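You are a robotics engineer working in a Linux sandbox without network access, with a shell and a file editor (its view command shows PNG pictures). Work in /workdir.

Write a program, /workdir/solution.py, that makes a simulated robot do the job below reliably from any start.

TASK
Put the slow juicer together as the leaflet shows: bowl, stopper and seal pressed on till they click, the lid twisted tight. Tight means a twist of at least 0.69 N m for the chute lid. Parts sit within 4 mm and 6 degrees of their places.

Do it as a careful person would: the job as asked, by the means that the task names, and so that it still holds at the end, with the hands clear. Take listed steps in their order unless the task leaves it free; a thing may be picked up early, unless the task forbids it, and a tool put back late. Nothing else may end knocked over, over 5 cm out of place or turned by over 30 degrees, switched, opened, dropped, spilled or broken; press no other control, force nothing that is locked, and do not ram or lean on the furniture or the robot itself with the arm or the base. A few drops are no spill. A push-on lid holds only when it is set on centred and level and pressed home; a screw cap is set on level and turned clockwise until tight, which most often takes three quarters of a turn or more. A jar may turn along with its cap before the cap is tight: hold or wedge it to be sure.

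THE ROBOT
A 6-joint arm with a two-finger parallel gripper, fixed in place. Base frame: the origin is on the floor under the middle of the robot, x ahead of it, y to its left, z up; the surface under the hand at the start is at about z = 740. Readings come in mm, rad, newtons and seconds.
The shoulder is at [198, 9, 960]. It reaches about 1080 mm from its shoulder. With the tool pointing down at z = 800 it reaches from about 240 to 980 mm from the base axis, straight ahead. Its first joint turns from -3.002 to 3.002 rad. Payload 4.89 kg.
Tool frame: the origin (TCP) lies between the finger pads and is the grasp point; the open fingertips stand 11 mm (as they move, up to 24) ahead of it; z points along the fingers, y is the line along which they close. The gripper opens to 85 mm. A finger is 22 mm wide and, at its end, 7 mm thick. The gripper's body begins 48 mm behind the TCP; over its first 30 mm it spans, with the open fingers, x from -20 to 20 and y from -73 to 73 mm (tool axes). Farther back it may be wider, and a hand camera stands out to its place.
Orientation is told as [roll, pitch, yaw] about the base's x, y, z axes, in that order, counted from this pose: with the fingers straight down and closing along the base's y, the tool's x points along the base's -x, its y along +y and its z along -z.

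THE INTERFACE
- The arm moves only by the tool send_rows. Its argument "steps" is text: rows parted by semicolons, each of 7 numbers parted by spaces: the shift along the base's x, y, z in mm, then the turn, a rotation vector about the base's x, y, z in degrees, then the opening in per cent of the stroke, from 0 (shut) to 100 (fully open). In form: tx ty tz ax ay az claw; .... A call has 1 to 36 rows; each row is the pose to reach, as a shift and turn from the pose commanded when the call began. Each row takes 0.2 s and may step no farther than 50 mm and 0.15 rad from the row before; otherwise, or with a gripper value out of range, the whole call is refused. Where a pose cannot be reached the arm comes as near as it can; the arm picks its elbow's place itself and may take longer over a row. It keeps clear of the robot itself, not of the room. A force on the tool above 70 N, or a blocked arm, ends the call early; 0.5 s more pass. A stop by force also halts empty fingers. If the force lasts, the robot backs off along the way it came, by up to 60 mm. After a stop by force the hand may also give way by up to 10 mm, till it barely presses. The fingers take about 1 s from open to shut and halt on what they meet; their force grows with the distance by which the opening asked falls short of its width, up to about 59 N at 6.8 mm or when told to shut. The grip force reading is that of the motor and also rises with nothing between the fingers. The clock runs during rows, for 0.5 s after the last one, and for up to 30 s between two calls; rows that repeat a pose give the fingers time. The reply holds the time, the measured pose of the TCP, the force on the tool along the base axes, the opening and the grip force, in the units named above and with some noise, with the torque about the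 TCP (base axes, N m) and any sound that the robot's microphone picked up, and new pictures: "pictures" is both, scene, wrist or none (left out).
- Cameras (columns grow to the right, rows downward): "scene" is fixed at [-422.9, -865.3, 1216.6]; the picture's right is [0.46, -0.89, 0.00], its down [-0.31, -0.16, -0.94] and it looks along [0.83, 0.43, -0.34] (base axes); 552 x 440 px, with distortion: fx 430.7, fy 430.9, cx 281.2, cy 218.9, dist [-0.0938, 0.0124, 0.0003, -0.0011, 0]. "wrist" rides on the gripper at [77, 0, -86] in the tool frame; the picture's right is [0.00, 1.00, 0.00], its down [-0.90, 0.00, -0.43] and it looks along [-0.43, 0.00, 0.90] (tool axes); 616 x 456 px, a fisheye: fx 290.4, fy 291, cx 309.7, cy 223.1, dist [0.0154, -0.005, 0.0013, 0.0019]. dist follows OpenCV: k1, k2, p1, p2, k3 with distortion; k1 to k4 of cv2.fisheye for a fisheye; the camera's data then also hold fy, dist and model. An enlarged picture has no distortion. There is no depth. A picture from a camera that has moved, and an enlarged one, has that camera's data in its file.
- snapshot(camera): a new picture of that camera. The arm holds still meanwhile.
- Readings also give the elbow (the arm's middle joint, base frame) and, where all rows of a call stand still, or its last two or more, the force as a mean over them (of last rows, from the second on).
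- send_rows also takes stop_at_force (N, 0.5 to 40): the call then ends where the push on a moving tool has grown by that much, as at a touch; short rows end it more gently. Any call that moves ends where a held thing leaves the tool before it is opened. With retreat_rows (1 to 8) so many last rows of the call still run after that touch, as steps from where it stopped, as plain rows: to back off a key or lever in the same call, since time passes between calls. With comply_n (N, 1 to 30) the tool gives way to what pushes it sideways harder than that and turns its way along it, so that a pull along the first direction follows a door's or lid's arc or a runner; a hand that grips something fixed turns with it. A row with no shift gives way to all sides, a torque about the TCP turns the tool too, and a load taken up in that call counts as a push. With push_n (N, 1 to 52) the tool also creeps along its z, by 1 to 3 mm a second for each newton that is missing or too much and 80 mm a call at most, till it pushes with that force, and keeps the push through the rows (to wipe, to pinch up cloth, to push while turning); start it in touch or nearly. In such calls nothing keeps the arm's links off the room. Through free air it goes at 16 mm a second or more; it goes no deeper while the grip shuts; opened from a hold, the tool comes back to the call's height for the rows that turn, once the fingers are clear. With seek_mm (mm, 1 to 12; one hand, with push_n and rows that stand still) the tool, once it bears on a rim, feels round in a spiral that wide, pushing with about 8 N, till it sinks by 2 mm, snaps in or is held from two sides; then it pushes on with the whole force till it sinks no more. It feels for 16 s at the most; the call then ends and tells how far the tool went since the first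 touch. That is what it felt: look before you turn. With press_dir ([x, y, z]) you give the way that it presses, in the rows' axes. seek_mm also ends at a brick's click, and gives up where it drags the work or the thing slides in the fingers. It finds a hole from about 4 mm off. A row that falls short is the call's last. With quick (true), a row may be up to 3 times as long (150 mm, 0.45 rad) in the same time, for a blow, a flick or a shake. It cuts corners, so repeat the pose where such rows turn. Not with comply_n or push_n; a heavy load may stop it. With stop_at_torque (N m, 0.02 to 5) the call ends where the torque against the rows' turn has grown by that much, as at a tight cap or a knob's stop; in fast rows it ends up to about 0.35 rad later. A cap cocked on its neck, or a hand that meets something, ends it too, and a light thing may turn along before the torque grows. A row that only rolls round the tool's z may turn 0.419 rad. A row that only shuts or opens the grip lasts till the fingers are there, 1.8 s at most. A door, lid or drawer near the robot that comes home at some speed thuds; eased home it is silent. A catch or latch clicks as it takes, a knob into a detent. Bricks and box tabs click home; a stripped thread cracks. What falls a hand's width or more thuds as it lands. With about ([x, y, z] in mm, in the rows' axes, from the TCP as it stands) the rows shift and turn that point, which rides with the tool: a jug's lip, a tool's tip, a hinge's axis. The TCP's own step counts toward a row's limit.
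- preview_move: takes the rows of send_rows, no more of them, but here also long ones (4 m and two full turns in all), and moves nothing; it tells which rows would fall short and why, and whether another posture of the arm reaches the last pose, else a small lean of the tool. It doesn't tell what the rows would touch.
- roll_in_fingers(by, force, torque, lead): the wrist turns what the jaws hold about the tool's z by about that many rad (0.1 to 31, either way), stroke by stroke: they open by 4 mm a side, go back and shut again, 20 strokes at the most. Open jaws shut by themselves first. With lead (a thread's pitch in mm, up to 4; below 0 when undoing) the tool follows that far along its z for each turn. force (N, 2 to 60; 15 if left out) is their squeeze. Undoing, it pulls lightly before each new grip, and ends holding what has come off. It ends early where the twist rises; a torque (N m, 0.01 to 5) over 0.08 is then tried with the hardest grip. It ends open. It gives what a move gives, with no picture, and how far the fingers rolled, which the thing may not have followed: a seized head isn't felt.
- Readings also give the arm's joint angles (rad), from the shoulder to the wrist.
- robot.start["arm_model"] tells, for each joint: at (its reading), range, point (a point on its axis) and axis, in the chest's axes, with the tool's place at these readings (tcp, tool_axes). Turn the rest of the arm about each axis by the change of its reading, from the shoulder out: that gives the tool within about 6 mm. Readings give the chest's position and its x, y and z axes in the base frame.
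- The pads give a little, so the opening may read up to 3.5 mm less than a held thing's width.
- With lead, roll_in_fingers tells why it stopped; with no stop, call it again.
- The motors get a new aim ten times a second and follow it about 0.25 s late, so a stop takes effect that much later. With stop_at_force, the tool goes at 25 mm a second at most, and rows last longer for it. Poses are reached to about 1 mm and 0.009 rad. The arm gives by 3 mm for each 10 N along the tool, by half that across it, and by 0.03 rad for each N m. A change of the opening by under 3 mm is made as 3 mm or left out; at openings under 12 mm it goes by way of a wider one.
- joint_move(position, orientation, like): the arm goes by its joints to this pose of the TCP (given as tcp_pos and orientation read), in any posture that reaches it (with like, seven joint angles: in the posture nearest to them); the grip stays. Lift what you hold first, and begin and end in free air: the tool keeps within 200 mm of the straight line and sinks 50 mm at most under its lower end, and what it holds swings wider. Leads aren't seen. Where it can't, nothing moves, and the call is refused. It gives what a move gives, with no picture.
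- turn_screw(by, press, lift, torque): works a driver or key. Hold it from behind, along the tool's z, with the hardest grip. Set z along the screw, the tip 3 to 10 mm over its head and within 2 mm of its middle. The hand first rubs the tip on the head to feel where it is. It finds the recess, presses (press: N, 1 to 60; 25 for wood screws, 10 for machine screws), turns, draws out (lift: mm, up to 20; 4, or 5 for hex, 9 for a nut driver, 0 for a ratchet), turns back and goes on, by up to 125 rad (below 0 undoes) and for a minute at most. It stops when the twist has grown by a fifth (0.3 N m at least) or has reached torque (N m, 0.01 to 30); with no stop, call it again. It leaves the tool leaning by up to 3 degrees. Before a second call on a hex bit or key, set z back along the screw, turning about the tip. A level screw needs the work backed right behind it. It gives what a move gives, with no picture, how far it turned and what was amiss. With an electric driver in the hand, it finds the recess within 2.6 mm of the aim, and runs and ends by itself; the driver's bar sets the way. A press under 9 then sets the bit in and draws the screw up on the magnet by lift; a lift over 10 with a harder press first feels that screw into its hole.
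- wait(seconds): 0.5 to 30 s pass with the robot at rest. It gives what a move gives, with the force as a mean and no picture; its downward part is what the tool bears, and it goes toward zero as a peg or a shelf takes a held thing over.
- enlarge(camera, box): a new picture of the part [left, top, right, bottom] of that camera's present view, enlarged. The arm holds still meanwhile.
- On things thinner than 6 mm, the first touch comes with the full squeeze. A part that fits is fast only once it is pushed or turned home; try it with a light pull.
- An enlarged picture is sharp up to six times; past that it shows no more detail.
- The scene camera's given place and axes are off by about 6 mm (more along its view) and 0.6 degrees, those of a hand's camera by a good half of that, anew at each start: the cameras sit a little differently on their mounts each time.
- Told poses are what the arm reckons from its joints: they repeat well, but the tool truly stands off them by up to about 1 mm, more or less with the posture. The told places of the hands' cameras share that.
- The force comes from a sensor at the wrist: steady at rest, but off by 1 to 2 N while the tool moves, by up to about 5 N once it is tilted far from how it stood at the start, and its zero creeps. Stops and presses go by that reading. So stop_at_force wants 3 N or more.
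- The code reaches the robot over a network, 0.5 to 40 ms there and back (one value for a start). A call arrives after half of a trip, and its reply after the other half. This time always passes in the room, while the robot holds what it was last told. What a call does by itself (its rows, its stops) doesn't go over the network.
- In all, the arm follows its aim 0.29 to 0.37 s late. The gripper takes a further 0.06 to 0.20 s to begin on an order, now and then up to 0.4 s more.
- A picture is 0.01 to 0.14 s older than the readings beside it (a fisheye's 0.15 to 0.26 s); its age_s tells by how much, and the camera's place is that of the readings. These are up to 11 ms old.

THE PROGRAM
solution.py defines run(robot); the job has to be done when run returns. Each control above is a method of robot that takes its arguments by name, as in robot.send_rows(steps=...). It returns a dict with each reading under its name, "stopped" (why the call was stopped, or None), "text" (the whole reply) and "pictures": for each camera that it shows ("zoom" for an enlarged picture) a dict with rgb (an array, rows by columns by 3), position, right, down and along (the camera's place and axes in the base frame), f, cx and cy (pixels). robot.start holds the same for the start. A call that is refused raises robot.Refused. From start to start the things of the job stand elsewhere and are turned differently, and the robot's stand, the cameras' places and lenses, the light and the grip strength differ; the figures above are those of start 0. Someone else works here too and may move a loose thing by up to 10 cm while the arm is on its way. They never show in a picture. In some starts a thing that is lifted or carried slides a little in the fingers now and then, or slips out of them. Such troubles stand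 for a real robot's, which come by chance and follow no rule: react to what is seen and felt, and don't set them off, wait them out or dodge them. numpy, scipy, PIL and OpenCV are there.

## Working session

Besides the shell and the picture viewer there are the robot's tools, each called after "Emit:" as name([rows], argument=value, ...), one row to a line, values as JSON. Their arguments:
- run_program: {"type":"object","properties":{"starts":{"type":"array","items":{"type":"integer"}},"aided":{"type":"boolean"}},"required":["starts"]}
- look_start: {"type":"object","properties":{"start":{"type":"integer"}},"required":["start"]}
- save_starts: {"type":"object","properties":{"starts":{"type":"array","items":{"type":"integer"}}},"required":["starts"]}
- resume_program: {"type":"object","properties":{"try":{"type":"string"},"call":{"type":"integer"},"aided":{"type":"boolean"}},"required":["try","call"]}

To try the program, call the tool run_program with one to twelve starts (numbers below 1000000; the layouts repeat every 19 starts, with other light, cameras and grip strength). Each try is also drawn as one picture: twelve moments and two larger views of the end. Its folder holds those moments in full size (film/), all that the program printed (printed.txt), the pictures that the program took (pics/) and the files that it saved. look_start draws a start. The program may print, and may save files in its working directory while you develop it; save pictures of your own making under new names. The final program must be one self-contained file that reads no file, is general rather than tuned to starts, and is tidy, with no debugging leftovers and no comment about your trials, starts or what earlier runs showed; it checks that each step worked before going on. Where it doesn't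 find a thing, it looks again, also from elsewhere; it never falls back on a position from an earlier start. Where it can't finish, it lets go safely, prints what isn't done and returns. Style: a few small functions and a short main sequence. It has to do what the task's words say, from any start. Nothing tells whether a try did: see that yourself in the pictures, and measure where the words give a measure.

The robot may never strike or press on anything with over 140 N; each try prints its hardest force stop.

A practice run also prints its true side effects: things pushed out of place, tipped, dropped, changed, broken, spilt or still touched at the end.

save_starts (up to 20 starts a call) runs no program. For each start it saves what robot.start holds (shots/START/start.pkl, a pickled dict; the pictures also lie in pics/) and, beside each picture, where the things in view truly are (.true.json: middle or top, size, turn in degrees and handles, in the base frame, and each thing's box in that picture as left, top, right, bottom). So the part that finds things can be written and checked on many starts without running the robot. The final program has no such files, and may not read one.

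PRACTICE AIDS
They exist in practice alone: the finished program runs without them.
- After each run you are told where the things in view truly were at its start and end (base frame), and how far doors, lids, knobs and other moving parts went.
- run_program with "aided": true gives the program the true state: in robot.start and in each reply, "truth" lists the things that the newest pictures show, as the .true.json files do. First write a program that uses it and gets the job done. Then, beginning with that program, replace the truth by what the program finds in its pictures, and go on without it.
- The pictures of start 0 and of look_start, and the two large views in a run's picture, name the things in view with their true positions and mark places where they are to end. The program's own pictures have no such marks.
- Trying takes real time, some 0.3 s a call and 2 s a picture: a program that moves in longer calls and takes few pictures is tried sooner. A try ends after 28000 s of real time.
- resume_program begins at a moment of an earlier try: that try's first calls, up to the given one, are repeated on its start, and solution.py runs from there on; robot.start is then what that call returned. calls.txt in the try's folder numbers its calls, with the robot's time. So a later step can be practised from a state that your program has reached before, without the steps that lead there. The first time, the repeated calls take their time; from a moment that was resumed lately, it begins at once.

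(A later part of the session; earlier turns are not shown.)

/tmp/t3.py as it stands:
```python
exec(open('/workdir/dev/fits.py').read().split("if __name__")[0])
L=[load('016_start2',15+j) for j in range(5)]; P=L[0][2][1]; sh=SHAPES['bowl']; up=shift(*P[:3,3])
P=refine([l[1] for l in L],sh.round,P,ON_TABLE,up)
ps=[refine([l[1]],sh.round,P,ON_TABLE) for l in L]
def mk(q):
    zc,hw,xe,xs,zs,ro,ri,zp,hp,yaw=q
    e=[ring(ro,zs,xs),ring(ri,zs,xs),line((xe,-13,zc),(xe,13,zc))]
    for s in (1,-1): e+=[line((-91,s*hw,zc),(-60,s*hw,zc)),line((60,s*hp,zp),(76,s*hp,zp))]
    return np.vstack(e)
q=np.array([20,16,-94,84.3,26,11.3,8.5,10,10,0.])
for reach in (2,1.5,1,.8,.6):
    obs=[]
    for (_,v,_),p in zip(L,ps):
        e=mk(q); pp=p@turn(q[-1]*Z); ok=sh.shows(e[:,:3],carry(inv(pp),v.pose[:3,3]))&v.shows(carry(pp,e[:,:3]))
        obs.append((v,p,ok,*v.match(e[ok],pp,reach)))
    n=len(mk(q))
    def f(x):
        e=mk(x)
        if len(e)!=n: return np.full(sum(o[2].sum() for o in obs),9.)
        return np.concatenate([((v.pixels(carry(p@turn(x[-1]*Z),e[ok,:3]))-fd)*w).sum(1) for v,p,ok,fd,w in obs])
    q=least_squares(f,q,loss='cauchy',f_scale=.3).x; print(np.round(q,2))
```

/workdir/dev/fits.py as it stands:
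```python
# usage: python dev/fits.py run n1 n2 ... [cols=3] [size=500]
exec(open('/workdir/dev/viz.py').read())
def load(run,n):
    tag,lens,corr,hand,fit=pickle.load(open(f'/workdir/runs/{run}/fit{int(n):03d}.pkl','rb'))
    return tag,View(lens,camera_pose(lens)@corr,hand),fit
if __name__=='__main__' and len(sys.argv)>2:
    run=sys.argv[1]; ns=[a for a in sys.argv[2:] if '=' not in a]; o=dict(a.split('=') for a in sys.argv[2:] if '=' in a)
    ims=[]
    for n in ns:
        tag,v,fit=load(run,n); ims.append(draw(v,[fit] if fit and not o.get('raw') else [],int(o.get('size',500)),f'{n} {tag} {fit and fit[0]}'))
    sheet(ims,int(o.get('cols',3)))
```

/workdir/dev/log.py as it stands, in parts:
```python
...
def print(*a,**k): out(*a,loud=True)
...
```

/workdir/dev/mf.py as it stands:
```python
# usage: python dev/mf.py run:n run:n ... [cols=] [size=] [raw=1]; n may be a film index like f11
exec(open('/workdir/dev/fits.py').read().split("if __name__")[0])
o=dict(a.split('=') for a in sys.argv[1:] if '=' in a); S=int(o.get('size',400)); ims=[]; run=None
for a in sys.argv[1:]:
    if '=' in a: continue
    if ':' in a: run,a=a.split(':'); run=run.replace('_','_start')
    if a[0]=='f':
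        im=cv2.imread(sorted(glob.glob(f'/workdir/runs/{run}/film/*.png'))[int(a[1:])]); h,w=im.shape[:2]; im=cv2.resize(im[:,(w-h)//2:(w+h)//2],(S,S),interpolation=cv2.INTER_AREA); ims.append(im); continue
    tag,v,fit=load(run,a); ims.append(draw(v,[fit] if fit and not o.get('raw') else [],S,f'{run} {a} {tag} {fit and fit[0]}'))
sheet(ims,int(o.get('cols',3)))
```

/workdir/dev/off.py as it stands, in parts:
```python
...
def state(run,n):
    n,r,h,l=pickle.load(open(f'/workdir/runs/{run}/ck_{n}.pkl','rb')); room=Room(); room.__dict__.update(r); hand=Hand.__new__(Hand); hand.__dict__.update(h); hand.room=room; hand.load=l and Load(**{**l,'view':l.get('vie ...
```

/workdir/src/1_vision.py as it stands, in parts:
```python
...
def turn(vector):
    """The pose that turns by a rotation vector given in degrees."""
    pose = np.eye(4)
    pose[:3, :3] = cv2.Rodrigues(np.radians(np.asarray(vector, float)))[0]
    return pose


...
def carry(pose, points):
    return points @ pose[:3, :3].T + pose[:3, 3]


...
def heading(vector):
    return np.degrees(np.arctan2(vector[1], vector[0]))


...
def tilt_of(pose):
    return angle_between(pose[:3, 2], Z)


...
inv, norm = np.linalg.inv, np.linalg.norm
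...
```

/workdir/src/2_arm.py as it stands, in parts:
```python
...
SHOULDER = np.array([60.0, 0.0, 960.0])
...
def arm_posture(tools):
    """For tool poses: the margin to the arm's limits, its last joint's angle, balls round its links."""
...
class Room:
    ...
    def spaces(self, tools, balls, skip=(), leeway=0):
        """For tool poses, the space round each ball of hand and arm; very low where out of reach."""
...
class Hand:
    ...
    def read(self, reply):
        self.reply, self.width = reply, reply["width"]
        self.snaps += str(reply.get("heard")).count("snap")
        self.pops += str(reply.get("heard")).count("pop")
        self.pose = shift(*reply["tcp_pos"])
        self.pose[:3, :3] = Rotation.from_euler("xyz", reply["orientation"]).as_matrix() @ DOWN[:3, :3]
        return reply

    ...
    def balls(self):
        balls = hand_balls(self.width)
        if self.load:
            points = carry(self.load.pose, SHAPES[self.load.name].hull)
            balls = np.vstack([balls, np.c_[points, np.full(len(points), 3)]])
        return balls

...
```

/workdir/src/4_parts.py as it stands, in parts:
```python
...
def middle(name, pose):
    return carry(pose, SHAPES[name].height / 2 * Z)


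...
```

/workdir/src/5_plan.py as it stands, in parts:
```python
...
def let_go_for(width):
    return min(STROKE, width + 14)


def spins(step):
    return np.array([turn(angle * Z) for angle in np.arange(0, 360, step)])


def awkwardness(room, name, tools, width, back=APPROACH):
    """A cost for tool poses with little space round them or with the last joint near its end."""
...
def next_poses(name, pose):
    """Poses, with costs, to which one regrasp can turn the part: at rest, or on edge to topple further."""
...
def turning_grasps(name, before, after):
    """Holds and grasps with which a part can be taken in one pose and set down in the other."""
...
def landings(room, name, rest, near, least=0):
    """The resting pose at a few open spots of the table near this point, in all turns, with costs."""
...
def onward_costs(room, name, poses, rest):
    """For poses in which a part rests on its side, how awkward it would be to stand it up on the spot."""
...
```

```bash
cd /workdir; grep -n -v -E "held|look#|survey " runs/054_start49/log.txt | sed -n 20,150p | cut -c1-230
```

```text
40:  66  161.2 look beaker seat_fits [0.13, 0.12] [0.12, 0.18, 3.98] [465.55, -439.53, 788.18] 0.31 #12
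42:  66  161.2 look beaker table_fits [0.31, 0.21, 0.19, 0.18] [22.37, -66.44, -4.37] [400.57, -407.48, 779.75] 4.0 #14
44:  66  161.2 look beaker tumbled_fits [0.24, 0.22, 0.22, 0.22] [17.73, -62.67, 19.12] [426.38, -419.4, 796.22] 37.15 #16
46:  70  197.9 look beaker table_fits [0.31, 0.25, 0.24, 0.23] [22.73, -67.66, -3.44] [401.01, -406.02, 780.71] 2.85 #18
48:  70  197.9 look beaker tumbled_fits [0.62, 0.62, 0.46, 0.42] [22.17, -66.64, -3.35] [396.26, -404.49, 780.05] 12.33 #20
50:  70  197.9 plan beaker 2.43 [-5.63, -10.96, -75.66] [0.0, -0.0, 29.92]
51:  72  229.9 see beaker 0.65 [-0.17, -0.06, 0.0] 0.67 #22
52:  77  237.5 see beaker 0.63 [-0.25, 0.25, 0.0] 0.38 #23
54:  80  240.6 gripped beaker 0.68 [0.25, -0.14, 0.0] [-0.11, 0.48, 0.6] 67.3 20.5 #24
56:  82  242.4 gauge beaker 0.68 0.68 0.7 [0.0, -0.0, 0.0] [-0.0, -0.0, 0.0] 67.3 #25
58:  84  250.2 gauge beaker 0.68 0.68 0.68 [0.0, -0.0, 0.0] [0.0, 0.0, 0.0] 67.3 #26
59:  87  254.4 lowered [0.27, -0.18, -1.01] [0.7, -0.6, 1.3] True
60:  93  265.3 look beaker seat_fits [0.78, 0.55] [-0.1, 0.66, -0.77] [466.12, -439.71, 783.42] 0.23 #27
62:  93  265.3 == checkpoint beaker 93
63:  93  265.3 plan sieve 2.13 [-0.0, -0.0, -45.08] [-0.0, 0.0, -105.08]
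64:  95  269.9 see sieve 0.83 [-0.82, -0.57, 0.0] 0.0 #29
65:  98  275.5 see sieve 0.8 [-0.26, -0.08, 0.0] 2.47 #30
67: 101  278.5 gripped sieve 0.79 [-0.72, 0.08, 0.0] [0.0, 0.0, 0.0] 69.8 20.0 #31
69: 103  280.4 gauge sieve 0.79 0.79 0.79 [0.0, -0.0, 0.0] [0.0, 0.0, 0.0] 69.8 #32
71: 105  287.3 gauge sieve 0.79 0.79 0.77 [-0.0, -0.0, 0.0] [0.0, 0.0, -0.0] 69.8 #33
72: 108  292.3 lowered [-0.56, 0.2, -0.3] [0.9, -0.1, 1.6] True
73: 114  302.9 look sieve seat_fits [0.84, 0.84, 0.39, 0.37] [-0.13, 0.82, -0.67] [466.23, -439.82, 818.33] 0.6 #34
75: 114  302.9 == checkpoint sieve 114
76: 114  302.9 plan bowl 5.48 [-0.0, -0.0, -25.46] [-0.0, 0.0, -120.08]
77: 116  310.5 see bowl 0.73 [-0.73, -0.29, 0.0] 0.14 #36
78: 120  317.0 bowl: the fingers met something at the bowl
79: 120  317.0 == checkpoint mishap 120
80: 126  331.6 look bowl table_fits [0.43, 0.36, 0.29, 0.27] [-221.21, -6.22, -114.64] [690.14, -207.97, 765.99] 1.91 #37
82: 126  331.6 plan bowl 5.59 [0.84, 1.72, -31.49] [-0.0, 0.0, -120.08]
83: 128  353.3 see bowl 0.67 [-4.48, -1.36, 0.0] 3.55 #39
84: 131  359.3 see bowl 0.49 [-1.13, 0.42, 0.0] 0.29 #40
86: 136  364.7 gripped bowl 0.69 [-0.27, 1.23, 0.0] [0.24, -0.43, -0.48] 4.0 38.9 #41
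88: 138  366.6 gauge bowl 0.69 0.69 0.69 [0.0, -0.0, -0.0] [-0.0, 0.0, 0.0] 4.0 #42
90: 141  376.7 gauge bowl 0.69 0.67 0.71 [-0.26, 0.17, 0.24] [-0.22, -0.16, 1.34] 4.0 #43
91: 143  382.9 lowered [-0.62, 0.23, 4.14] [0.4, -0.5, -0.6] True
92: 144  400.1    ! send_rows  {'the tool went since the first touch': [-0.2, -1.4, -1.2]} [583.0, -397.2, 906.4]
94: 145  400.1 gauge bowl 0.67 0.69 0.7 [0.46, -0.16, -0.1] [0.13, 0.24, 0.35] 4.0 #44
95: 145  400.1 felt [0.1, 0.5, 1.78] [-0.6, 4.9, 7.2] [-0.07, 0.18, -0.05]
96: 151  412.6 look bowl seat_fits [0.73, 0.73, 0.51, 0.4] [0.24, 0.34, 1.3] [537.17, -368.71, 881.95] 0.23 #45
98: 156  425.3 push 2.1 [0.3, 0.3, 5.7] [0.08, 0.07, 0.01] 43.1 0.1
99: 157  426.5 push 2.0 [-0.2, 1.1, 10.2] [0.14, 0.1, 0.01] 43.1 0.4
100: 158  427.8 push 1.9 [-1.2, 2.0, 15.0] [0.16, 0.13, 0.03] 43.7 2.5
101: 159  429.0 push 1.8 [-2.0, 2.6, 19.5] [0.2, 0.13, 0.04] 43.7 3.3
102: 160  430.2 push 1.7 [-3.4, 3.2, 24.3] [0.27, -0.01, 0.02] 44.0 4.2
103: 161  432.1    ! send_rows  {'heard': 'snap'} [536.6, -367.6, 884.4]
104: 161  432.1 push 1.3 [-3.6, 5.7, 25.8] [0.22, -0.04, 0.03] 41.5 5.8
105: 166  441.5 look bowl seat_fits [0.74, 0.71, 0.47, 0.37] [0.1, 0.01, 0.16] [537.02, -368.37, 880.81] 0.23 #47
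107: 166  441.5 == checkpoint bowl 166
108: 166  441.5 turning stopper 15.47 [16.8, 21.8, 0, 8] [-19.68, -13.74, -55.08] [-15.42, -18.38, -40.0] 180.0 180.0 [1.59, -44.73, 0.0]
109: 168  449.8 see stopper 0.89 [0.01, 0.53, 0.0] 0.0 #49
110: 171  455.3 see stopper 0.49 [-0.48, 0.16, 0.0] 0.0 #50
112: 175  460.0 gripped stopper 0.42 [0.18, -0.29, 0.0] [0.0, -0.0, 0.0] 21.1 25.5 #51
114: 177  461.7 gauge stopper 0.42 0.4 0.7 [-1.5, -0.2, 1.61] [-0.11, -0.55, 0.03] 21.1 #52
116: 179  464.1 gauge stopper 0.4 0.4 0.67 [0.0, -0.0, 0.0] [0.0, 0.0, -0.0] 21.1 #53
117: 183  469.2 lowered [0.36, -0.05, 0.04] [0.0, -0.9, 1.9] True
118: 189  478.5 look stopper table_fits [0.82, 0.81, 0.81, 0.81] [-45.44, -89.84, -98.6] [445.87, -332.3, 754.0] 180.0 #54
120: 189  478.5 turning stopper 15.87 [16.8, 21.8, 0, 8] [-15.42, -18.38, -40.0] [-20.78, -12.0, -60.0] 180.0 180.0 [-28.96, -28.65, 0.0]
121: 191  487.4 see stopper 0.87 [-0.32, -0.17, 0.0] 0.0 #56
122: 194  492.9 see stopper 0.67 [-0.37, 0.23, 0.0] 0.0 #57
124: 198  496.9 gripped stopper 0.55 [0.58, 0.21, 0.0] [0.97, -0.87, -0.73] 20.8 28.0 #58
126: 200  498.7 gauge stopper 0.55 0.54 0.61 [-0.42, 0.0, 0.51] [-0.01, -0.27, 0.0] 20.8 #59
128: 202  501.2 gauge stopper 0.54 0.54 0.64 [0.0, -0.0, 0.0] [0.0, 0.0, -0.0] 20.8 #60
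129: 204  504.3 lowered [0.08, -0.04, -0.13] [0.1, -1.2, 1.7] True
130: 210  514.8 look stopper table_fits [0.75, 0.75, 0.7, 0.69] [-4.55, -89.34, -99.4] [417.28, -361.41, 753.2] 179.51 #61
132: 210  514.8 turning stopper 11.63 [16.8, 21.8, 0, 8] [-8.38, -7.7, -49.03] [-10.18, -5.88, -60.0] 179.51 180.0 [-42.85, -41.91, 0.8]
133: 212  524.3 see stopper 0.75 [-0.08, 0.2, 0.0] 0.01 #63
134: 215  529.8 see stopper 0.67 [-0.06, -0.15, 0.0] 0.0 #64
136: 221  536.6 gripped stopper 0.61 [0.41, 0.26, 0.0] [0.0, 0.0, 0.0] 20.8 24.8 #65
138: 223  538.3 gauge stopper 0.61 0.63 0.65 [-0.52, 0.02, 0.64] [0.12, -0.54, -0.01] 20.8 #66
140: 225  540.6 gauge stopper 0.63 0.63 0.65 [0.0, 0.0, 0.0] [0.0, 0.0, 0.0] 20.8 #67
141: 227  543.7 lowered [0.22, -0.03, 0.99] [-0.2, -0.4, 2.2] True
142: 233  554.6 look stopper table_fits [0.84, 0.84, 0.84, 0.83] [55.11, -90.46, -98.6] [374.24, -402.85, 754.0] 180.0 #68
144: 233  554.6 turning stopper 11.07 [16.8, 21.8, 0, 8] [-10.39, -6.0, -60.0] [-10.39, -6.0, -60.0] 180.0 180.0 [42.68, 41.9, 0.0]
145: 235  562.4 see stopper 0.87 [-0.29, 0.16, 0.0] 0.0 #70
146: 238  567.9 see stopper 0.76 [-0.29, 0.21, 0.0] 0.0 #71
148: 241  571.5 gripped stopper 0.72 [-0.13, -0.01, 0.0] [0.73, -1.26, -1.11] 20.8 25.6 #72
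150: 243  573.2 gauge stopper 0.72 0.72 0.72 [-0.0, 0.0, 0.0] [-0.0, 0.0, 0.0] 20.8 #73
152: 245  575.5 gauge stopper 0.72 0.72 0.65 [-0.0, 0.0, -0.0] [0.0, -0.0, -0.0] 20.8 #74
153: 248  579.6 lowered [-0.61, 0.06, 0.1] [-0.6, -0.7, 1.7] True
154: 254  590.3 look stopper table_fits [0.75, 0.75, 0.71, 0.7] [-5.24, -89.07, -99.35] [418.02, -361.24, 753.25] 179.75 #75
156: 254  590.3 turning stopper 11.61 [16.8, 21.8, 0, 8] [-9.17, -7.84, -50.25] [-10.28, -5.94, -60.0] 179.75 180.0 [-29.43, -27.95, 0.75]
157: 256  600.1 see stopper 0.77 [-0.27, -0.05, 0.0] 0.01 #77
158: 259  605.6 see stopper 0.7 [-0.2, -0.03, 0.0] 0.02 #78
160: 262  609.2 gripped stopper 0.59 [0.42, -0.33, 0.0] [0.4, -0.51, -0.51] 20.8 25.7 #79
162: 264  611.0 gauge stopper 0.59 0.59 0.65 [0.0, -0.0, -0.0] [-0.0, -0.0, -0.0] 20.8 #80
164: 266  613.3 gauge stopper 0.59 0.59 0.67 [0.0, 0.0, -0.0] [-0.0, -0.0, 0.0] 20.8 #81
165: 271  619.5 lowered [-0.26, -0.27, 0.77] [-0.2, -0.7, 1.1] True
166: 277  629.5 look stopper table_fits [0.78, 0.78, 0.75, 0.75] [35.19, -90.04, -98.6] [388.64, -389.08, 754.0] 180.0 #82
168: 277  629.5 turning stopper 11.01 [16.8, 21.8, 0, 8] [-10.4, -6.0, -60.0] [-11.82, -2.08, -80.0] 180.0 180.0 [-28.37, -28.35, 0.0]
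169: 279  638.8 see stopper 0.81 [-0.05, 0.8, 0.0] 0.0 #84
170: 284  646.3 see stopper 0.69 [-0.5, 0.3, 0.0] 0.0 #85
172: 289  652.1 gripped stopper 0.61 [-0.22, -0.31, 0.0] [0.89, -1.33, -1.22] 20.8 25.7 #86
174: 291  653.8 gauge stopper 0.61 0.61 0.71 [-0.0, 0.0, -0.0] [0.0, -0.0, 0.0] 20.8 #87
176: 293  656.3 gauge stopper 0.61 0.61 0.75 [0.0, -0.0, -0.0] [0.0, -0.0, 0.0] 20.8 #88
177: 296  660.4 lowered [0.2, 0.04, -0.09] [0.2, 0.2, 2.1] True
178: 302  670.9 look stopper table_fits [0.83, 0.83, 0.73, 0.73] [75.88, -89.25, -99.54] [360.44, -418.38, 753.06] 179.77 #89
180: 302  670.9 stopper: the stopper does not stand up
181: 302  670.9 == checkpoint mishap 302
182: 307  684.6 look stopper table_fits [0.83, 0.83, 0.82, 0.82] [75.91, -89.17, -98.6] [360.42, -418.45, 754.0] 180.0 #91
184: 307  684.6 turning stopper 12.84 [16.8, 21.8, 0, 8] [-11.82, -2.08, -80.0] [-10.4, -6.0, -60.0] 180.0 180.0 [28.17, 29.26, 0.0]
185: 309  690.9 see stopper 0.82 [-0.2, 0.76, 0.0] 0.0 #93
186: 313  697.5 see stopper 0.72 [-0.25, 0.11, 0.0] 0.0 #94
188: 319  704.3 gripped stopper 0.69 [0.51, 0.2, 0.0] [0.32, -1.76, -1.4] 20.8 24.8 #95
190: 321  706.0 gauge stopper 0.69 0.69 0.71 [0.0, 0.0, 0.0] [-0.0, 0.0, -0.0] 20.8 #96
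192: 323  708.6 gauge stopper 0.69 0.69 0.68 [0.0, 0.0, -0.0] [-0.0, -0.0, -0.0] 20.8 #97
193: 325  711.6 lowered [0.03, 0.08, -0.01] [0.1, -0.4, 1.5] True
194: 331  721.6 look stopper table_fits [0.77, 0.77, 0.71, 0.7] [35.38, -89.12, -99.24] [389.08, -389.82, 753.36] 179.65 #98
196: 331  721.6 turning stopper 11.37 [16.8, 21.8, 0, 8] [-9.62, -6.28, -56.27] [-10.24, -5.91, -60.0] 179.65 180.0 [27.83, 28.87, 0.64]
197: 333  731.1 see stopper 0.81 [-0.06, 0.1, 0.0] 0.05 #100
198: 336  736.7 see stopper 0.68 [-0.17, -0.17, 0.0] 0.04 #101
200: 339  740.3 gripped stopper 0.59 [0.3, -0.01, 0.0] [0.0, -0.0, 0.0] 20.8 25.4 #102
202: 341  742.0 gauge stopper 0.59 0.62 0.63 [-0.71, -0.02, 0.8] [-0.34, -0.5, 0.04] 20.8 #103
204: 343  743.7 gauge stopper 0.62 0.62 0.65 [0.0, -0.0, -0.0] [0.0, 0.0, 0.0] 20.8 #104
205: 345  746.7 lowered [-0.42, 0.0, 0.75] [-0.3, -0.1, 1.7] True
206: 351  757.4 look stopper table_fits [0.75, 0.75, 0.71, 0.7] [-5.42, -89.62, -99.24] [417.81, -360.74, 753.36] 179.5 #105
208: 351  757.4 turning stopper 11.45 [16.8, 21.8, 0, 8] [-9.94, -6.96, -56.57] [-10.17, -5.87, -60.0] 179.5 180.0 [-29.22, -28.45, 0.64]
209: 353  766.2 see stopper 0.78 [-0.4, 0.15, 0.0] 0.03 #107
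210: 356  771.7 see stopper 0.75 [-0.4, 0.16, 0.0] 0.11 #108
212: 363  779.5 gripped stopper 0.55 [0.39, -0.32, 0.0] [0.63, -0.77, -0.77] 20.8 26.1 #109
214: 365  781.2 gauge stopper 0.55 0.55 0.7 [0.0, 0.0, 0.0] [-0.0, 0.0, -0.0] 20.8 #110
216: 367  782.9 gauge stopper 0.55 0.55 0.74 [-0.0, -0.0, 0.0] [0.0, -0.0, -0.0] 20.8 #111
217: 369  785.8 lowered [-0.18, -0.17, 0.49] [-0.2, -0.5, 1.7] True
218: 375  795.7 look stopper table_fits [0.77, 0.77, 0.73, 0.71] [35.21, -90.04, -99.42] [388.65, -389.04, 753.18] 179.72 #112
220: 375  795.7 turning stopper 11.4 [16.8, 21.8, 0, 8] [-10.88, -4.89, -66.65] [-11.96, -2.11, -80.0] 179.72 180.0 [-28.38, -28.4, 0.82]
221: 377  804.6 see stopper 0.81 [-0.05, -0.04, 0.0] 0.0 #114
222: 383  813.2 see stopper 0.73 [-0.07, -0.13, 0.0] 0.05 #115
224: 388  819.0 gripped stopper 0.69 [0.66, 0.02, 0.0] [0.16, -0.32, -0.28] 20.8 25.3 #116
226: 390  820.7 gauge stopper 0.69 0.69 0.73 [-0.0, 0.0, 0.0] [-0.0, -0.0, -0.0] 20.8 #117
228: 392  823.0 gauge stopper 0.69 0.69 0.73 [-0.0, 0.0, 0.0] [-0.0, 0.0, 0.0] 20.8 #118
229: 394  826.1 lowered [0.12, 0.07, 1.01] [0.0, -0.9, 1.5] True
230: 400  836.6 look stopper table_fits [0.84, 0.84, 0.83, 0.83] [74.9, -90.6, -98.6] [360.13, -416.73, 754.0] 180.0 #119
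```

```bash
cd /workdir; grep -v -E "held|look#|survey " runs/054_start54/log.txt | tail -42 | head -24| cut -c1-250; echo; grep -v -E "held|look#|survey " runs/054_start51/log.txt | grep -B12 -A10 "has met" | cut -c1-250
```

```text
 378  746.5    ! send_rows  {'the forearm leant on something, up to 43 N': '', 'heard': 'pop'} [956.4, -540.4, 834.1]
 379  747.6    ! send_rows stopped in row 2: the arm was blocked (forearm on something outside) {'the forearm leant on something, up to 62 N': ''} [957.2, -539.8, 836.1]
 379  747.6 lid: the hand has met something
 379  747.6 == checkpoint mishap 379
 380  750.7    ! send_rows  {'the forearm leant on something, up to 13 N': '', 'heard': 'snap'} [931.6, -525.9, 867.8]
 384  754.9 look lid table_fits [0.59, 0.59, 0.59, 0.58] [-274.22, 279.07, -158.0] [964.16, -549.39, 788.5] 0.0 #95
 384  754.9 turning lid inf None
 384  754.9 lid: there is no room to take the lid
 384  754.9 == checkpoint mishap 384
 389  778.4 look lid table_fits [0.55, 0.55, 0.54, 0.54] [-274.17, 279.08, -158.0] [964.13, -549.43, 788.5] 0.0 #97
 389  778.4 turning lid inf None
 389  778.4 lid: there is no room to take the lid
 389  778.4 == checkpoint mishap 389
 394  800.9 look lid table_fits [0.58, 0.58, 0.58, 0.56] [-274.14, 279.09, -158.0] [964.11, -549.45, 788.5] 0.0 #99
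 394  800.9 turning lid inf None
 394  800.9 lid: there is no room to take the lid
 394  800.9 == checkpoint mishap 394
 399  822.1 look lid table_fits [0.53, 0.53, 0.53, 0.53] [-273.92, 278.87, -158.0] [963.8, -549.46, 788.5] 0.0 #101
 399  822.1 turning lid inf None
 399  822.1 lid: there is no room to take the lid
 399  822.1 == checkpoint mishap 399
 404  844.5 look lid table_fits [0.58, 0.58, 0.57, 0.56] [-274.37, 279.02, -158.0] [964.23, -549.25, 788.5] 0.0 #103
 404  844.5 turning lid inf None
 404  844.5 lid: there is no room to take the lid

 111  228.1 gauge bowl 0.74 0.74 0.71 [0.0, 0.0, 0.0] [0.0, -0.0, -0.0] 3.9 #25
 113  234.3 gauge bowl 0.74 0.74 0.67 [0.0, -0.0, 0.0] [-0.0, 0.0, -0.0] 3.9 #26
 115  240.9 lowered [0.33, 0.13, 1.11] [-0.2, -0.2, 1.6] True
 121  251.9 look bowl seat_fits [0.69, 0.69, 0.49, 0.38] [-0.21, 0.05, 1.44] [607.8, -508.86, 882.09] 0.19 #27
 126  264.2 push 1.9 [0.1, 0.5, 4.5] [0.0, 0.09, -0.01] 42.9 0.2
 127  265.5 push 1.8 [-0.4, 1.4, 8.3] [-0.04, 0.13, -0.01] 43.3 0.5
 128  266.8 push 1.7 [-0.8, 1.9, 12.2] [0.04, 0.16, -0.01] 43.3 1.1
 129  268.0 push 1.7 [-1.3, 2.9, 16.1] [0.06, 0.2, 0.0] 43.3 2.5
 130  269.3 push 1.6 [-1.9, 3.8, 19.9] [0.08, 0.2, -0.01] 43.7 3.3
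 131  270.6 push 1.5 [-2.3, 4.7, 23.6] [0.09, 0.26, -0.01] 43.7 4.7
 132  271.8 push 1.4 [-2.7, 5.1, 27.6] [0.16, 0.3, 0.0] 44.1 5.2
 133  273.9    ! send_rows stopped in row 3: the force on the tool passed its limit at 70 N (the  {'heard': 'snap'} [607.3, -509.6, 883.8]
 133  273.9 bowl: the hand has met something
 133  273.9 == checkpoint mishap 133
 138  284.1 look bowl seat_fits [0.7, 0.7, 0.46, 0.34] [-0.04, 0.02, 0.11] [607.69, -508.96, 880.76] 0.24 #29
 142  293.3 look bowl seat_fits [0.7, 0.7, 0.43, 0.32] [0.22, -0.05, 0.24] [607.5, -509.12, 880.89] 0.35 #31
 142  293.3 == checkpoint bowl 142
 142  293.3 turning stopper 15.17 [16.8, 21.8, 0, 8] [44.84, -3.86, -94.92] [-38.97, 22.5, -120.0] 180.0 90.0 [-31.11, -116.92, -3.07]
 144  301.0 see stopper 0.81 [0.56, 0.16, 0.0] 0.0 #33
 147  306.6 see stopper 0.87 [0.17, 0.11, 0.0] 0.0 #34
 154  314.2 gripped stopper 0.57 [-0.02, 0.15, 0.0] [-0.05, 0.32, -1.74] 20.7 58.9 #35
 156  315.9 gauge stopper 0.57 0.57 0.56 [0.0, 0.0, 0.0] [0.0, 0.0, -0.0] 20.7 #36
 158  322.9 gauge stopper 0.57 0.57 0.62 [0.0, 0.0, 0.0] [0.0, 0.0, 0.0] 20.7 #37
```

```bash
cd /workdir; grep -v -E "held|look#|survey " runs/054_start54/log.txt | tail -50 | head -10| cut -c1-250; grep -E "^ *(37[4-9]|380)" runs/054_start54/calls.txt | cut -c1-300; grep -E "^ *(13[1-4])" runs/054_start51/calls.txt | cut -c1-300; ls runs/054_start54 | head; ls runs/054_start54/film; python dev/mf.py 054_54:f9 f10 f11 size=500 cols=3
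```

```text
 365  718.4 lowered [-0.23, 0.22, 0.2] [-0.9, 0.0, 1.3] True
 371  729.1 look auger seat_fits [0.62, 0.6, 0.31, 0.17] [0.12, 0.0, -1.15] [573.29, -544.14, 904.45] 0.85 #91
 371  729.1 == checkpoint auger 371
 371  729.1 plan lid 75.56 [-21.44, -33.77, -32.41] [-34.74, -19.82, -60.29]
 373  738.5 see lid 0.53 [1.8, -0.19, 0.0] 1.37 #93
 375  744.1    ! send_rows  {'the forearm leant on something, up to 15 N': ''} [956.1, -541.7, 836.2]
 376  744.1 see lid 0.49 [-0.16, 0.42, 0.0] 1.6 #94
 377  745.5    ! send_rows  {'the forearm leant on something, up to 34 N': ''} [956.9, -539.2, 833.4]
 378  746.5    ! send_rows  {'the forearm leant on something, up to 43 N': '', 'heard': 'pop'} [956.4, -540.4, 834.1]
 379  747.6    ! send_rows stopped in row 2: the arm was blocked (forearm on something outside) {'the forearm leant on something, up to 62 N': ''} [957.2, -539.8, 836.1]
374 739.7 s send_rows
375 744.1 s send_rows
376 744.1 s enlarge
377 745.5 s send_rows
378 746.5 s send_rows
379 747.6 s send_rows
380 750.7 s send_rows
131 270.6 s send_rows
132 271.8 s send_rows
133 273.9 s send_rows
134 277.0 s send_rows
calls.txt
ck_103.pkl
ck_151.pkl
ck_188.pkl
ck_258.pkl
ck_27.pkl
ck_297.pkl
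ck_323.pkl
ck_348.pkl
ck_371.pkl
00_0s.png
01_36s.png
02_89s.png
03_128s.png
04_162s.png
05_201s.png
06_252s.png
07_318s.png
08_428s.png
09_592s.png
10_739s.png
11_907s.png
```

View /workdir/pics/g.png

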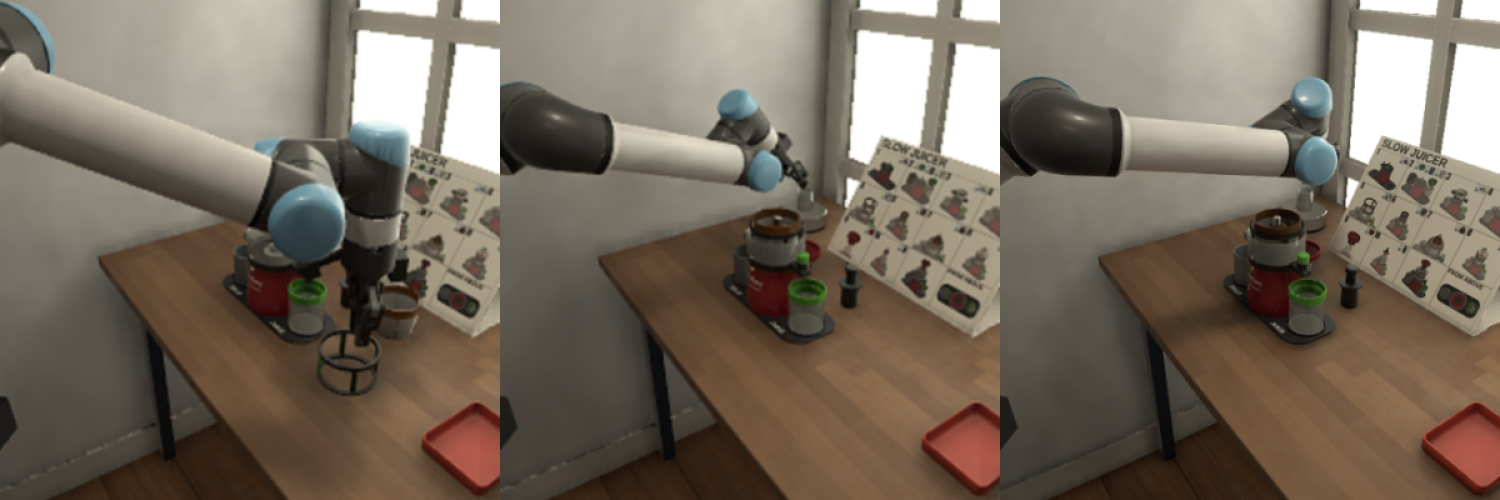

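```bash
cd /workdir; cat dev/off.py dev/t3.py; cat > dev/t10.py <<'E'
exec(open('/workdir/dev/off.py').read())
np.set_printoptions(precision=1,suppress=True,linewidth=150)
hand,room=state('054_start54',379)
print(hand.reply['elbow'],hand.reply['joint angles'],hand.pose[:3,3],room.motor[:3,3])
m,roll,links=arm_posture(hand.pose[None]); print(m,roll)
sp=room.spaces(hand.pose[None],hand.balls(),['lid'],leeway=20)[0][-len(links[0]):]
print(np.c_[links[0],sp,carry(inv(room.motor),links[0][:,:3])])
print(hand.robot.start['arm_model'] if hasattr(hand.robot,'start') and hand.robot.start else '')
E
python dev/t10.py
```

```text
exec(open('/workdir/dev/fits.py').read().split("if __name__")[0])
def log(*a,view=None,fit=None): print(*[np.round(np.float64(x),2).tolist() if isinstance(x,(np.ndarray,float,np.floating)) else x for x in a])
def state(run,n):
    n,r,h,l=pickle.load(open(f'/workdir/runs/{run}/ck_{n}.pkl','rb')); room=Room(); room.__dict__.update(r); hand=Hand.__new__(Hand); hand.__dict__.update(h); hand.room=room; hand.load=l and Load(**{**l,'view':l.get('view') and View(*l['view'])}); return hand,room
exec(open('/workdir/dev/off.py').read())
for run in sys.argv[1:]:
    n=min(int(f.split('_')[-1][:-4]) for f in glob.glob(f'/workdir/runs/{run}/ck_*.pkl')); hand,room=state(run,n)
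    for name in PARTS:
        t=time.time()
        if name=='stopper':
            for k in range(2):
                c,h,g,e=plan_moving(room,name); log(' turn',c,station(room.parts[name]@g)[3:],station(e@g)[3:],carry(inv(room.motor),middle(name,room.parts[name])),carry(inv(room.motor),middle(name,e)),time.time()-t); room.parts[name]=e
        c,g,seat=plan_fitting(room,name); hold=PARTS[name].hold; src=room.parts.pop(name)
        hand.pose=src@g; hand.width=hold.width; hand.load=Load(name,inv(g),hold.width,src); hand.rise=lambda h:setattr(hand,'pose',raised(hand.pose,h)); lift_clear(hand,room); t1=time.time()
        try: way=hand.plan(raised(seat@g,PARTS[name].sink+15)); log(name,c,station(src@g)[3:],hand.clearance(way),[int(w[2]-740) for w in way],len(route(way,28)),t1-t,time.time()-t1)
        except Mishap as e: print(name,e)
        room.parts[name]=seat
[388.1, -262.0, 1030.0] [-0.689, 1.405, 0.0, 0.358, 2.461, 1.484, -0.105] [ 957.2 -539.8  836.1] [ 572.9 -544.   740. ]
[-0.7] [-6.]
[[ 147.9  106.4  960.    62.   158.  -155.4 -761.3  220. ]
 [ 201.7   61.9  971.9   62.   169.9 -162.4 -691.8  231.9]
 [ 255.6   17.5  983.8   62.   176.6 -169.4 -622.3  243.8]
 [ 309.4  -27.   995.6   62.   169.6 -176.4 -552.8  255.6]
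 [ 363.2  -71.4 1007.5   62.   162.6 -183.4 -483.3  267.5]
 [ 417.1 -115.9 1019.4   62.   155.6 -190.4 -413.9  279.4]
 [ 470.9 -160.4 1031.3   62.   148.7 -197.3 -344.4  291.3]
 [ 470.9 -160.4 1031.3   65.   145.7 -197.3 -344.4  291.3]
 [ 427.  -213.6 1031.3   65.   214.3 -128.7 -337.5  291.3]
 [ 383.1 -266.8 1031.3   65.   216.3  -60.  -330.6  291.3]
 [ 383.1 -266.8 1031.3   46.   235.3  -60.  -330.6  291.3]
 [ 420.1 -297.4 1021.9   46.   212.7  -64.9 -282.7  281.9]
 [ 457.2 -328.  1012.5   46.   164.9  -69.7 -234.9  272.5]
 [ 494.3 -358.6 1003.    46.   117.   -74.5 -187.   263. ]
 [ 531.4 -389.3  993.6   46.    80.6  -79.3 -139.2  253.6]
 [ 568.5 -419.9  984.2   46.    48.   -84.1  -91.3  244.2]
 [ 605.5 -450.5  974.8   46.    21.6  -88.9  -43.5  234.8]
 [ 642.6 -481.1  965.4   46.    11.9  -93.7    4.3  225.4]
 [ 679.7 -511.7  955.9   46.    22.8  -98.5   52.2  215.9]
 [ 667.  -527.2  955.9   48.     6.8  -78.6   54.2  215.9]
 [ 699.6 -487.6  955.9   48.    40.9 -129.7   49.1  215.9]
 [ 732.3 -448.   955.9   48.    65.8 -180.8   43.9  215.9]
 [ 765.  -408.4  955.9   48.   110.4 -231.9   38.8  215.9]
 [ 753.2 -398.7  943.1   48.    99.8 -230.3   23.6  203.1]
 [ 776.8 -418.1  968.8   48.   118.4 -233.4   54.   228.8]
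 [ 800.4 -437.6  994.6   48.   121.5 -236.5   84.4  254.6]
 [ 824.  -457.1 1020.4   48.   120.5 -239.5  114.8  280.4]
 [ 812.9 -450.3 1035.6   42.   127.5 -236.5  102.2  295.6]
 [ 826.7 -458.8 1016.6   42.   125.7 -240.3  118.   276.6]
 [ 840.5 -467.3  997.6   42.   122.  -244.   133.8  257.6]
 [ 854.2 -475.9  978.5   42.   118.2 -247.8  149.5  238.5]
 [ 868.  -484.4  959.5   42.   114.4 -251.6  165.3  219.5]
 [ 881.8 -493.   940.4   42.   104.1 -255.4  181.   200.4]
 [ 895.5 -501.5  921.4   42.   104.1 -259.1  196.8  181.4]]Traceback (most recent call last):
  File "/workdir/dev/t10.py", line 8, in <module>
    print(hand.robot.start['arm_model'] if hasattr(hand.robot,'start') and hand.robot.start else '')
                                                   ^^^^^^^^^^
AttributeError: 'Hand' object has no attribute 'robot'. Did you mean: 'room'?
```

```bash
cd /workdir; cat > dev/t10.py <<'E'
exec(open('/workdir/dev/off.py').read())
np.set_printoptions(precision=0,suppress=True,linewidth=170)
for n in (166,302):
    hand,room=state('054_start49',n); name='stopper'
    print({k:carry(inv(room.motor),v[:3,3])[:2] for k,v in room.parts.items()}, carry(inv(room.motor),SHOULDER))
    start=room.parts[name]; turns = turn(heading(-start[2, :2]) * Z) @ spins(20)
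    for rest,detour in next_poses(name,start):
        ends,ec=landings(room,name,rest,middle(name,start)); on=onward_costs(room,name,ends,rest)
        print('rest',tilt_of(rest),detour,carry(inv(room.motor),ends[::18,:3,3])[:,:2].tolist(),ec[::18],np.reshape(on,(5,-1)).min(1) if np.ndim(on) else on)
        for hold,grasp,cost in turning_grasps(name,start,ends[0]):
            picks=start@turns@grasp; here=awkwardness(room,name,picks,let_go_for(hold.width)+4); there=awkwardness(room,name,ends@grasp,let_go_for(hold.width))
            print(' ',round(cost),here.min().round(),there.reshape(5,-1).min(1),(there+on).reshape(5,-1).min(1))
E
python dev/t10.py | cut -c1-420
```

```text
{'seal': array([-308., -160.]), 'hopper': array([-16., 147.]), 'basket': array([293.,  97.]), 'auger': array([ -12., -193.]), 'pusher': array([137., 149.]), 'frame': array([256., -55.]), 'stopper': array([  10., -123.]), 'lid': array([-251.,  294.]), 'cup': array([-100.,    1.]), 'beaker': array([101.,   1.]), 'sieve': array([101.,   1.]), 'bowl': array([0., 0.])} [  78. -598.  220.]
rest 90.0 30 [[29.913858021849123, -99.88511098180584], [109.9138580218492, -99.88511098180584], [-50.086141978150806, -99.88511098180584], [189.91385802184914, -99.88511098180584], [189.91385802184914, -19.885110981805838]] [32. 41. 44. 56. 57.] [120. 120. 120. 120. 120.]
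  4 11.0 [ 15.  15.  14.  14. 166.] [135. 135. 134. 134. 286.]
  4 15.0 [12. 12. 10. 16. 20.] [132. 132. 130. 136. 140.]
{'seal': array([-308., -160.]), 'hopper': array([-16., 147.]), 'basket': array([293.,  97.]), 'auger': array([ -12., -193.]), 'pusher': array([137., 149.]), 'frame': array([256., -55.]), 'lid': array([-251.,  294.]), 'cup': array([-100.,    1.]), 'beaker': array([101.,   1.]), 'sieve': array([101.,   1.]), 'bowl': array([0., 0.]), 'stopper': array([161., -89.])} [  78. -598.  220.]
rest 90.0 30 [[169.91385802184917, -99.88511098180584], [189.91385802184914, -19.885110981805838], [89.91385802184912, -99.88511098180584], [249.91385802184914, -59.88511098180584], [209.9138580218491, 60.11488901819416]] [27. 36. 38. 46. 48.] [120. 120. 120. 120. 120.]
  5 12.0 [ 19. 187.  13. 307. 107.] [139. 307. 133. 427. 227.]
  5 24.0 [ 14.  19.  10. 307. 109.] [134. 139. 130. 427. 229.]
```

```bash
cd /workdir; cat > dev/t10.py <<'E'
exec(open('/workdir/dev/off.py').read())
hand,room=state('054_start51',133); print(hand.reply['text'])
E
python dev/t10.py; for d in runs/054*; do echo $d; awk '$3=="push"{last=$4" "$5$6$7; n++} /snap|pop/{print "   ",n,last,"|",$0; n=0; last=""}' $d/log.txt | cut -c1-150; done
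```

```text
t: 273.9
tcp_pos: [607.3, -509.6, 883.8]
orientation: [-0.005, 0.002, -1.236]
contact_force: [-0.4, 1.9, 3.8]
mean force: [-5.04, 5.61, 31.1]
ft_torque: [0.03, 0.04, -0.03]
width: 41.7
finger_force: 0.0
joint angles: [-0.929, 0.71, 0.0, 1.271, 1.977, 1.576, 0.309]
elbow: [232.0, -218.0, 1282.2]
joints allow a turn about the tool's z of: [2.618, -3.316]
chest position: [-0.1, 0.1, 960.0]
chest axes: [[1.0, 0.0, 0.0001], [0.0, 1.0, -0.0001], [-0.0001, 0.0001, 1.0]]
heard: snap
stops so far: 1, the hardest at 70 N
stopped in row 3: the force on the tool passed its limit at 70 N (the readings are from after the stop); the commanded pose is now the measured one
runs/054_start38
    7 1.7 [-2.2,4.2,29.6] |  139  297.9    ! send_rows  {'heard': 'snap'} [395.9, -509.0, 884.0]
    3 1.9 [-0.1,0.8,9.6] |  226  456.6    ! send_rows  {'heard': 'snap'} [336.3, -568.4, 919.1]
    4 1.35 [-0.5,0.5,13.6] |  260  516.3    ! send_rows  {'heard': 'snap'} [396.7, -508.8, 888.4]
runs/054_start39
    5 1.8 [-2.8,3.5,22.2] |  135  275.5    ! send_rows  {'heard': 'snap'} [537.3, -438.0, 884.3]
    5 1.8 [-1.1,2.7,17.0] |  224  452.9    ! send_rows  {'heard': 'snap'} [477.6, -498.5, 918.9]
    2 1.55 [-0.4,-0.1,4.5] |  261  517.2    ! send_rows  {'heard': 'snap'} [537.0, -438.4, 888.4]
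runs/054_start43
    8 2.2 [-2.6,3.5,32.7] |  125  271.5    ! send_rows  {'heard': 'snap'} [573.8, -474.0, 884.3]
    3 2.4 [-0.2,0.2,9.1] |  225  471.6    ! send_rows  {'heard': 'snap'} [513.6, -533.3, 919.5]
    4 1.65 [-2.3,2.3,13.1] |  277  572.6    ! send_rows  {'heard': 'snap'} [572.8, -473.2, 888.5]
runs/054_start47
    4 1.6 [0.1,0.7,19.0] |  132  284.2    ! send_rows  {'heard': 'snap'} [360.6, -473.3, 883.7]
    5 1.5 [0.1,1.0,18.2] |  221  453.5    ! send_rows  {'heard': 'snap'} [300.2, -532.7, 918.8]
    4 1.65 [-0.1,1.1,14.9] |  257  520.2    ! send_rows  {'heard': 'snap'} [361.2, -472.7, 888.2]
runs/054_start48
    8 2.1 [-2.7,4.4,34.9] |  206  490.2    ! send_rows  {'heard': 'snap'} [466.7, -438.6, 884.3]
    4 2.0 [-0.1,0.2,11.4] |  293  660.5    ! send_rows  {'heard': 'snap'} [407.0, -498.6, 919.4]
    6 1.45 [-1.3,2.5,18.6] |  330  728.2    ! send_rows  {'heard': 'snap'} [466.2, -438.4, 888.3]
runs/054_start49
    5 1.7 [-3.4,3.2,24.3] |  161  432.1    ! send_rows  {'heard': 'snap'} [536.6, -367.6, 884.4]
runs/054_start51
    7 1.4 [-2.7,5.1,27.6] |  133  273.9    ! send_rows stopped in row 3: the force on the tool passed its limit at 70 N (the  {'heard': 'snap'} [607.3
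    3 1.2 [-1.2,1.8,12.0] |  218  444.3    ! send_rows  {'heard': 'snap'} [547.4, -569.1, 918.6]
    4 1.05 [-0.8,1.4,12.2] |  258  513.8    ! send_rows  {'heard': 'snap'} [608.0, -509.2, 887.9]
    1 0.05 [-1.2,1.5,14.4] |  354  709.8    ! send_rows  {'the forearm leant on something, up to 25 N': '', 'heard': 'pop'} [954.6, -520.0, 848.9]
runs/054_start52
    7 2.1 [-1.3,3.5,29.7] |  190  410.4    ! send_rows  {'heard': 'snap'} [466.6, -509.1, 884.4]
    6 2.2 [-1.1,3.5,20.7] |  281  581.8    ! send_rows  {'heard': 'snap'} [406.5, -568.5, 919.4]
    5 1.55 [-1.9,3.2,17.0] |  318  645.5    ! send_rows  {'heard': 'snap'} [466.7, -508.8, 888.4]
runs/054_start54
    7 2.1 [-3.3,2.8,28.3] |  145  282.1    ! send_rows  {'heard': 'snap'} [572.8, -543.7, 884.4]
    8 2.2 [-2.2,4.0,27.8] |  253  510.1    ! send_rows  {'heard': 'snap'} [512.4, -604.1, 919.5]
    4 1.65 [-0.8,1.2,12.1] |  292  576.7    ! send_rows  {'heard': 'snap'} [573.0, -543.7, 888.4]
    1 0.55 [-1.1,1.7,14.3] |  378  746.5    ! send_rows  {'the forearm leant on something, up to 43 N': '', 'heard': 'pop'} [956.4, -540.4, 834.1]
    0  |  380  750.7    ! send_rows  {'the forearm leant on something, up to 13 N': '', 'heard': 'snap'} [931.6, -525.9, 867.8]
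runs/054_start55
    5 1.6 [-1.4,1.3,22.2] |  133  289.9    ! send_rows  {'heard': 'snap'} [430.7, -474.9, 884.1]
    6 2.0 [-0.1,2.1,21.2] |  219  466.3    ! send_rows  {'heard': 'snap'} [370.4, -533.7, 919.2]
    7 1.25 [-2.2,2.4,24.6] |  256  528.5    ! send_rows  {'heard': 'snap'} [430.4, -474.2, 888.4]
```

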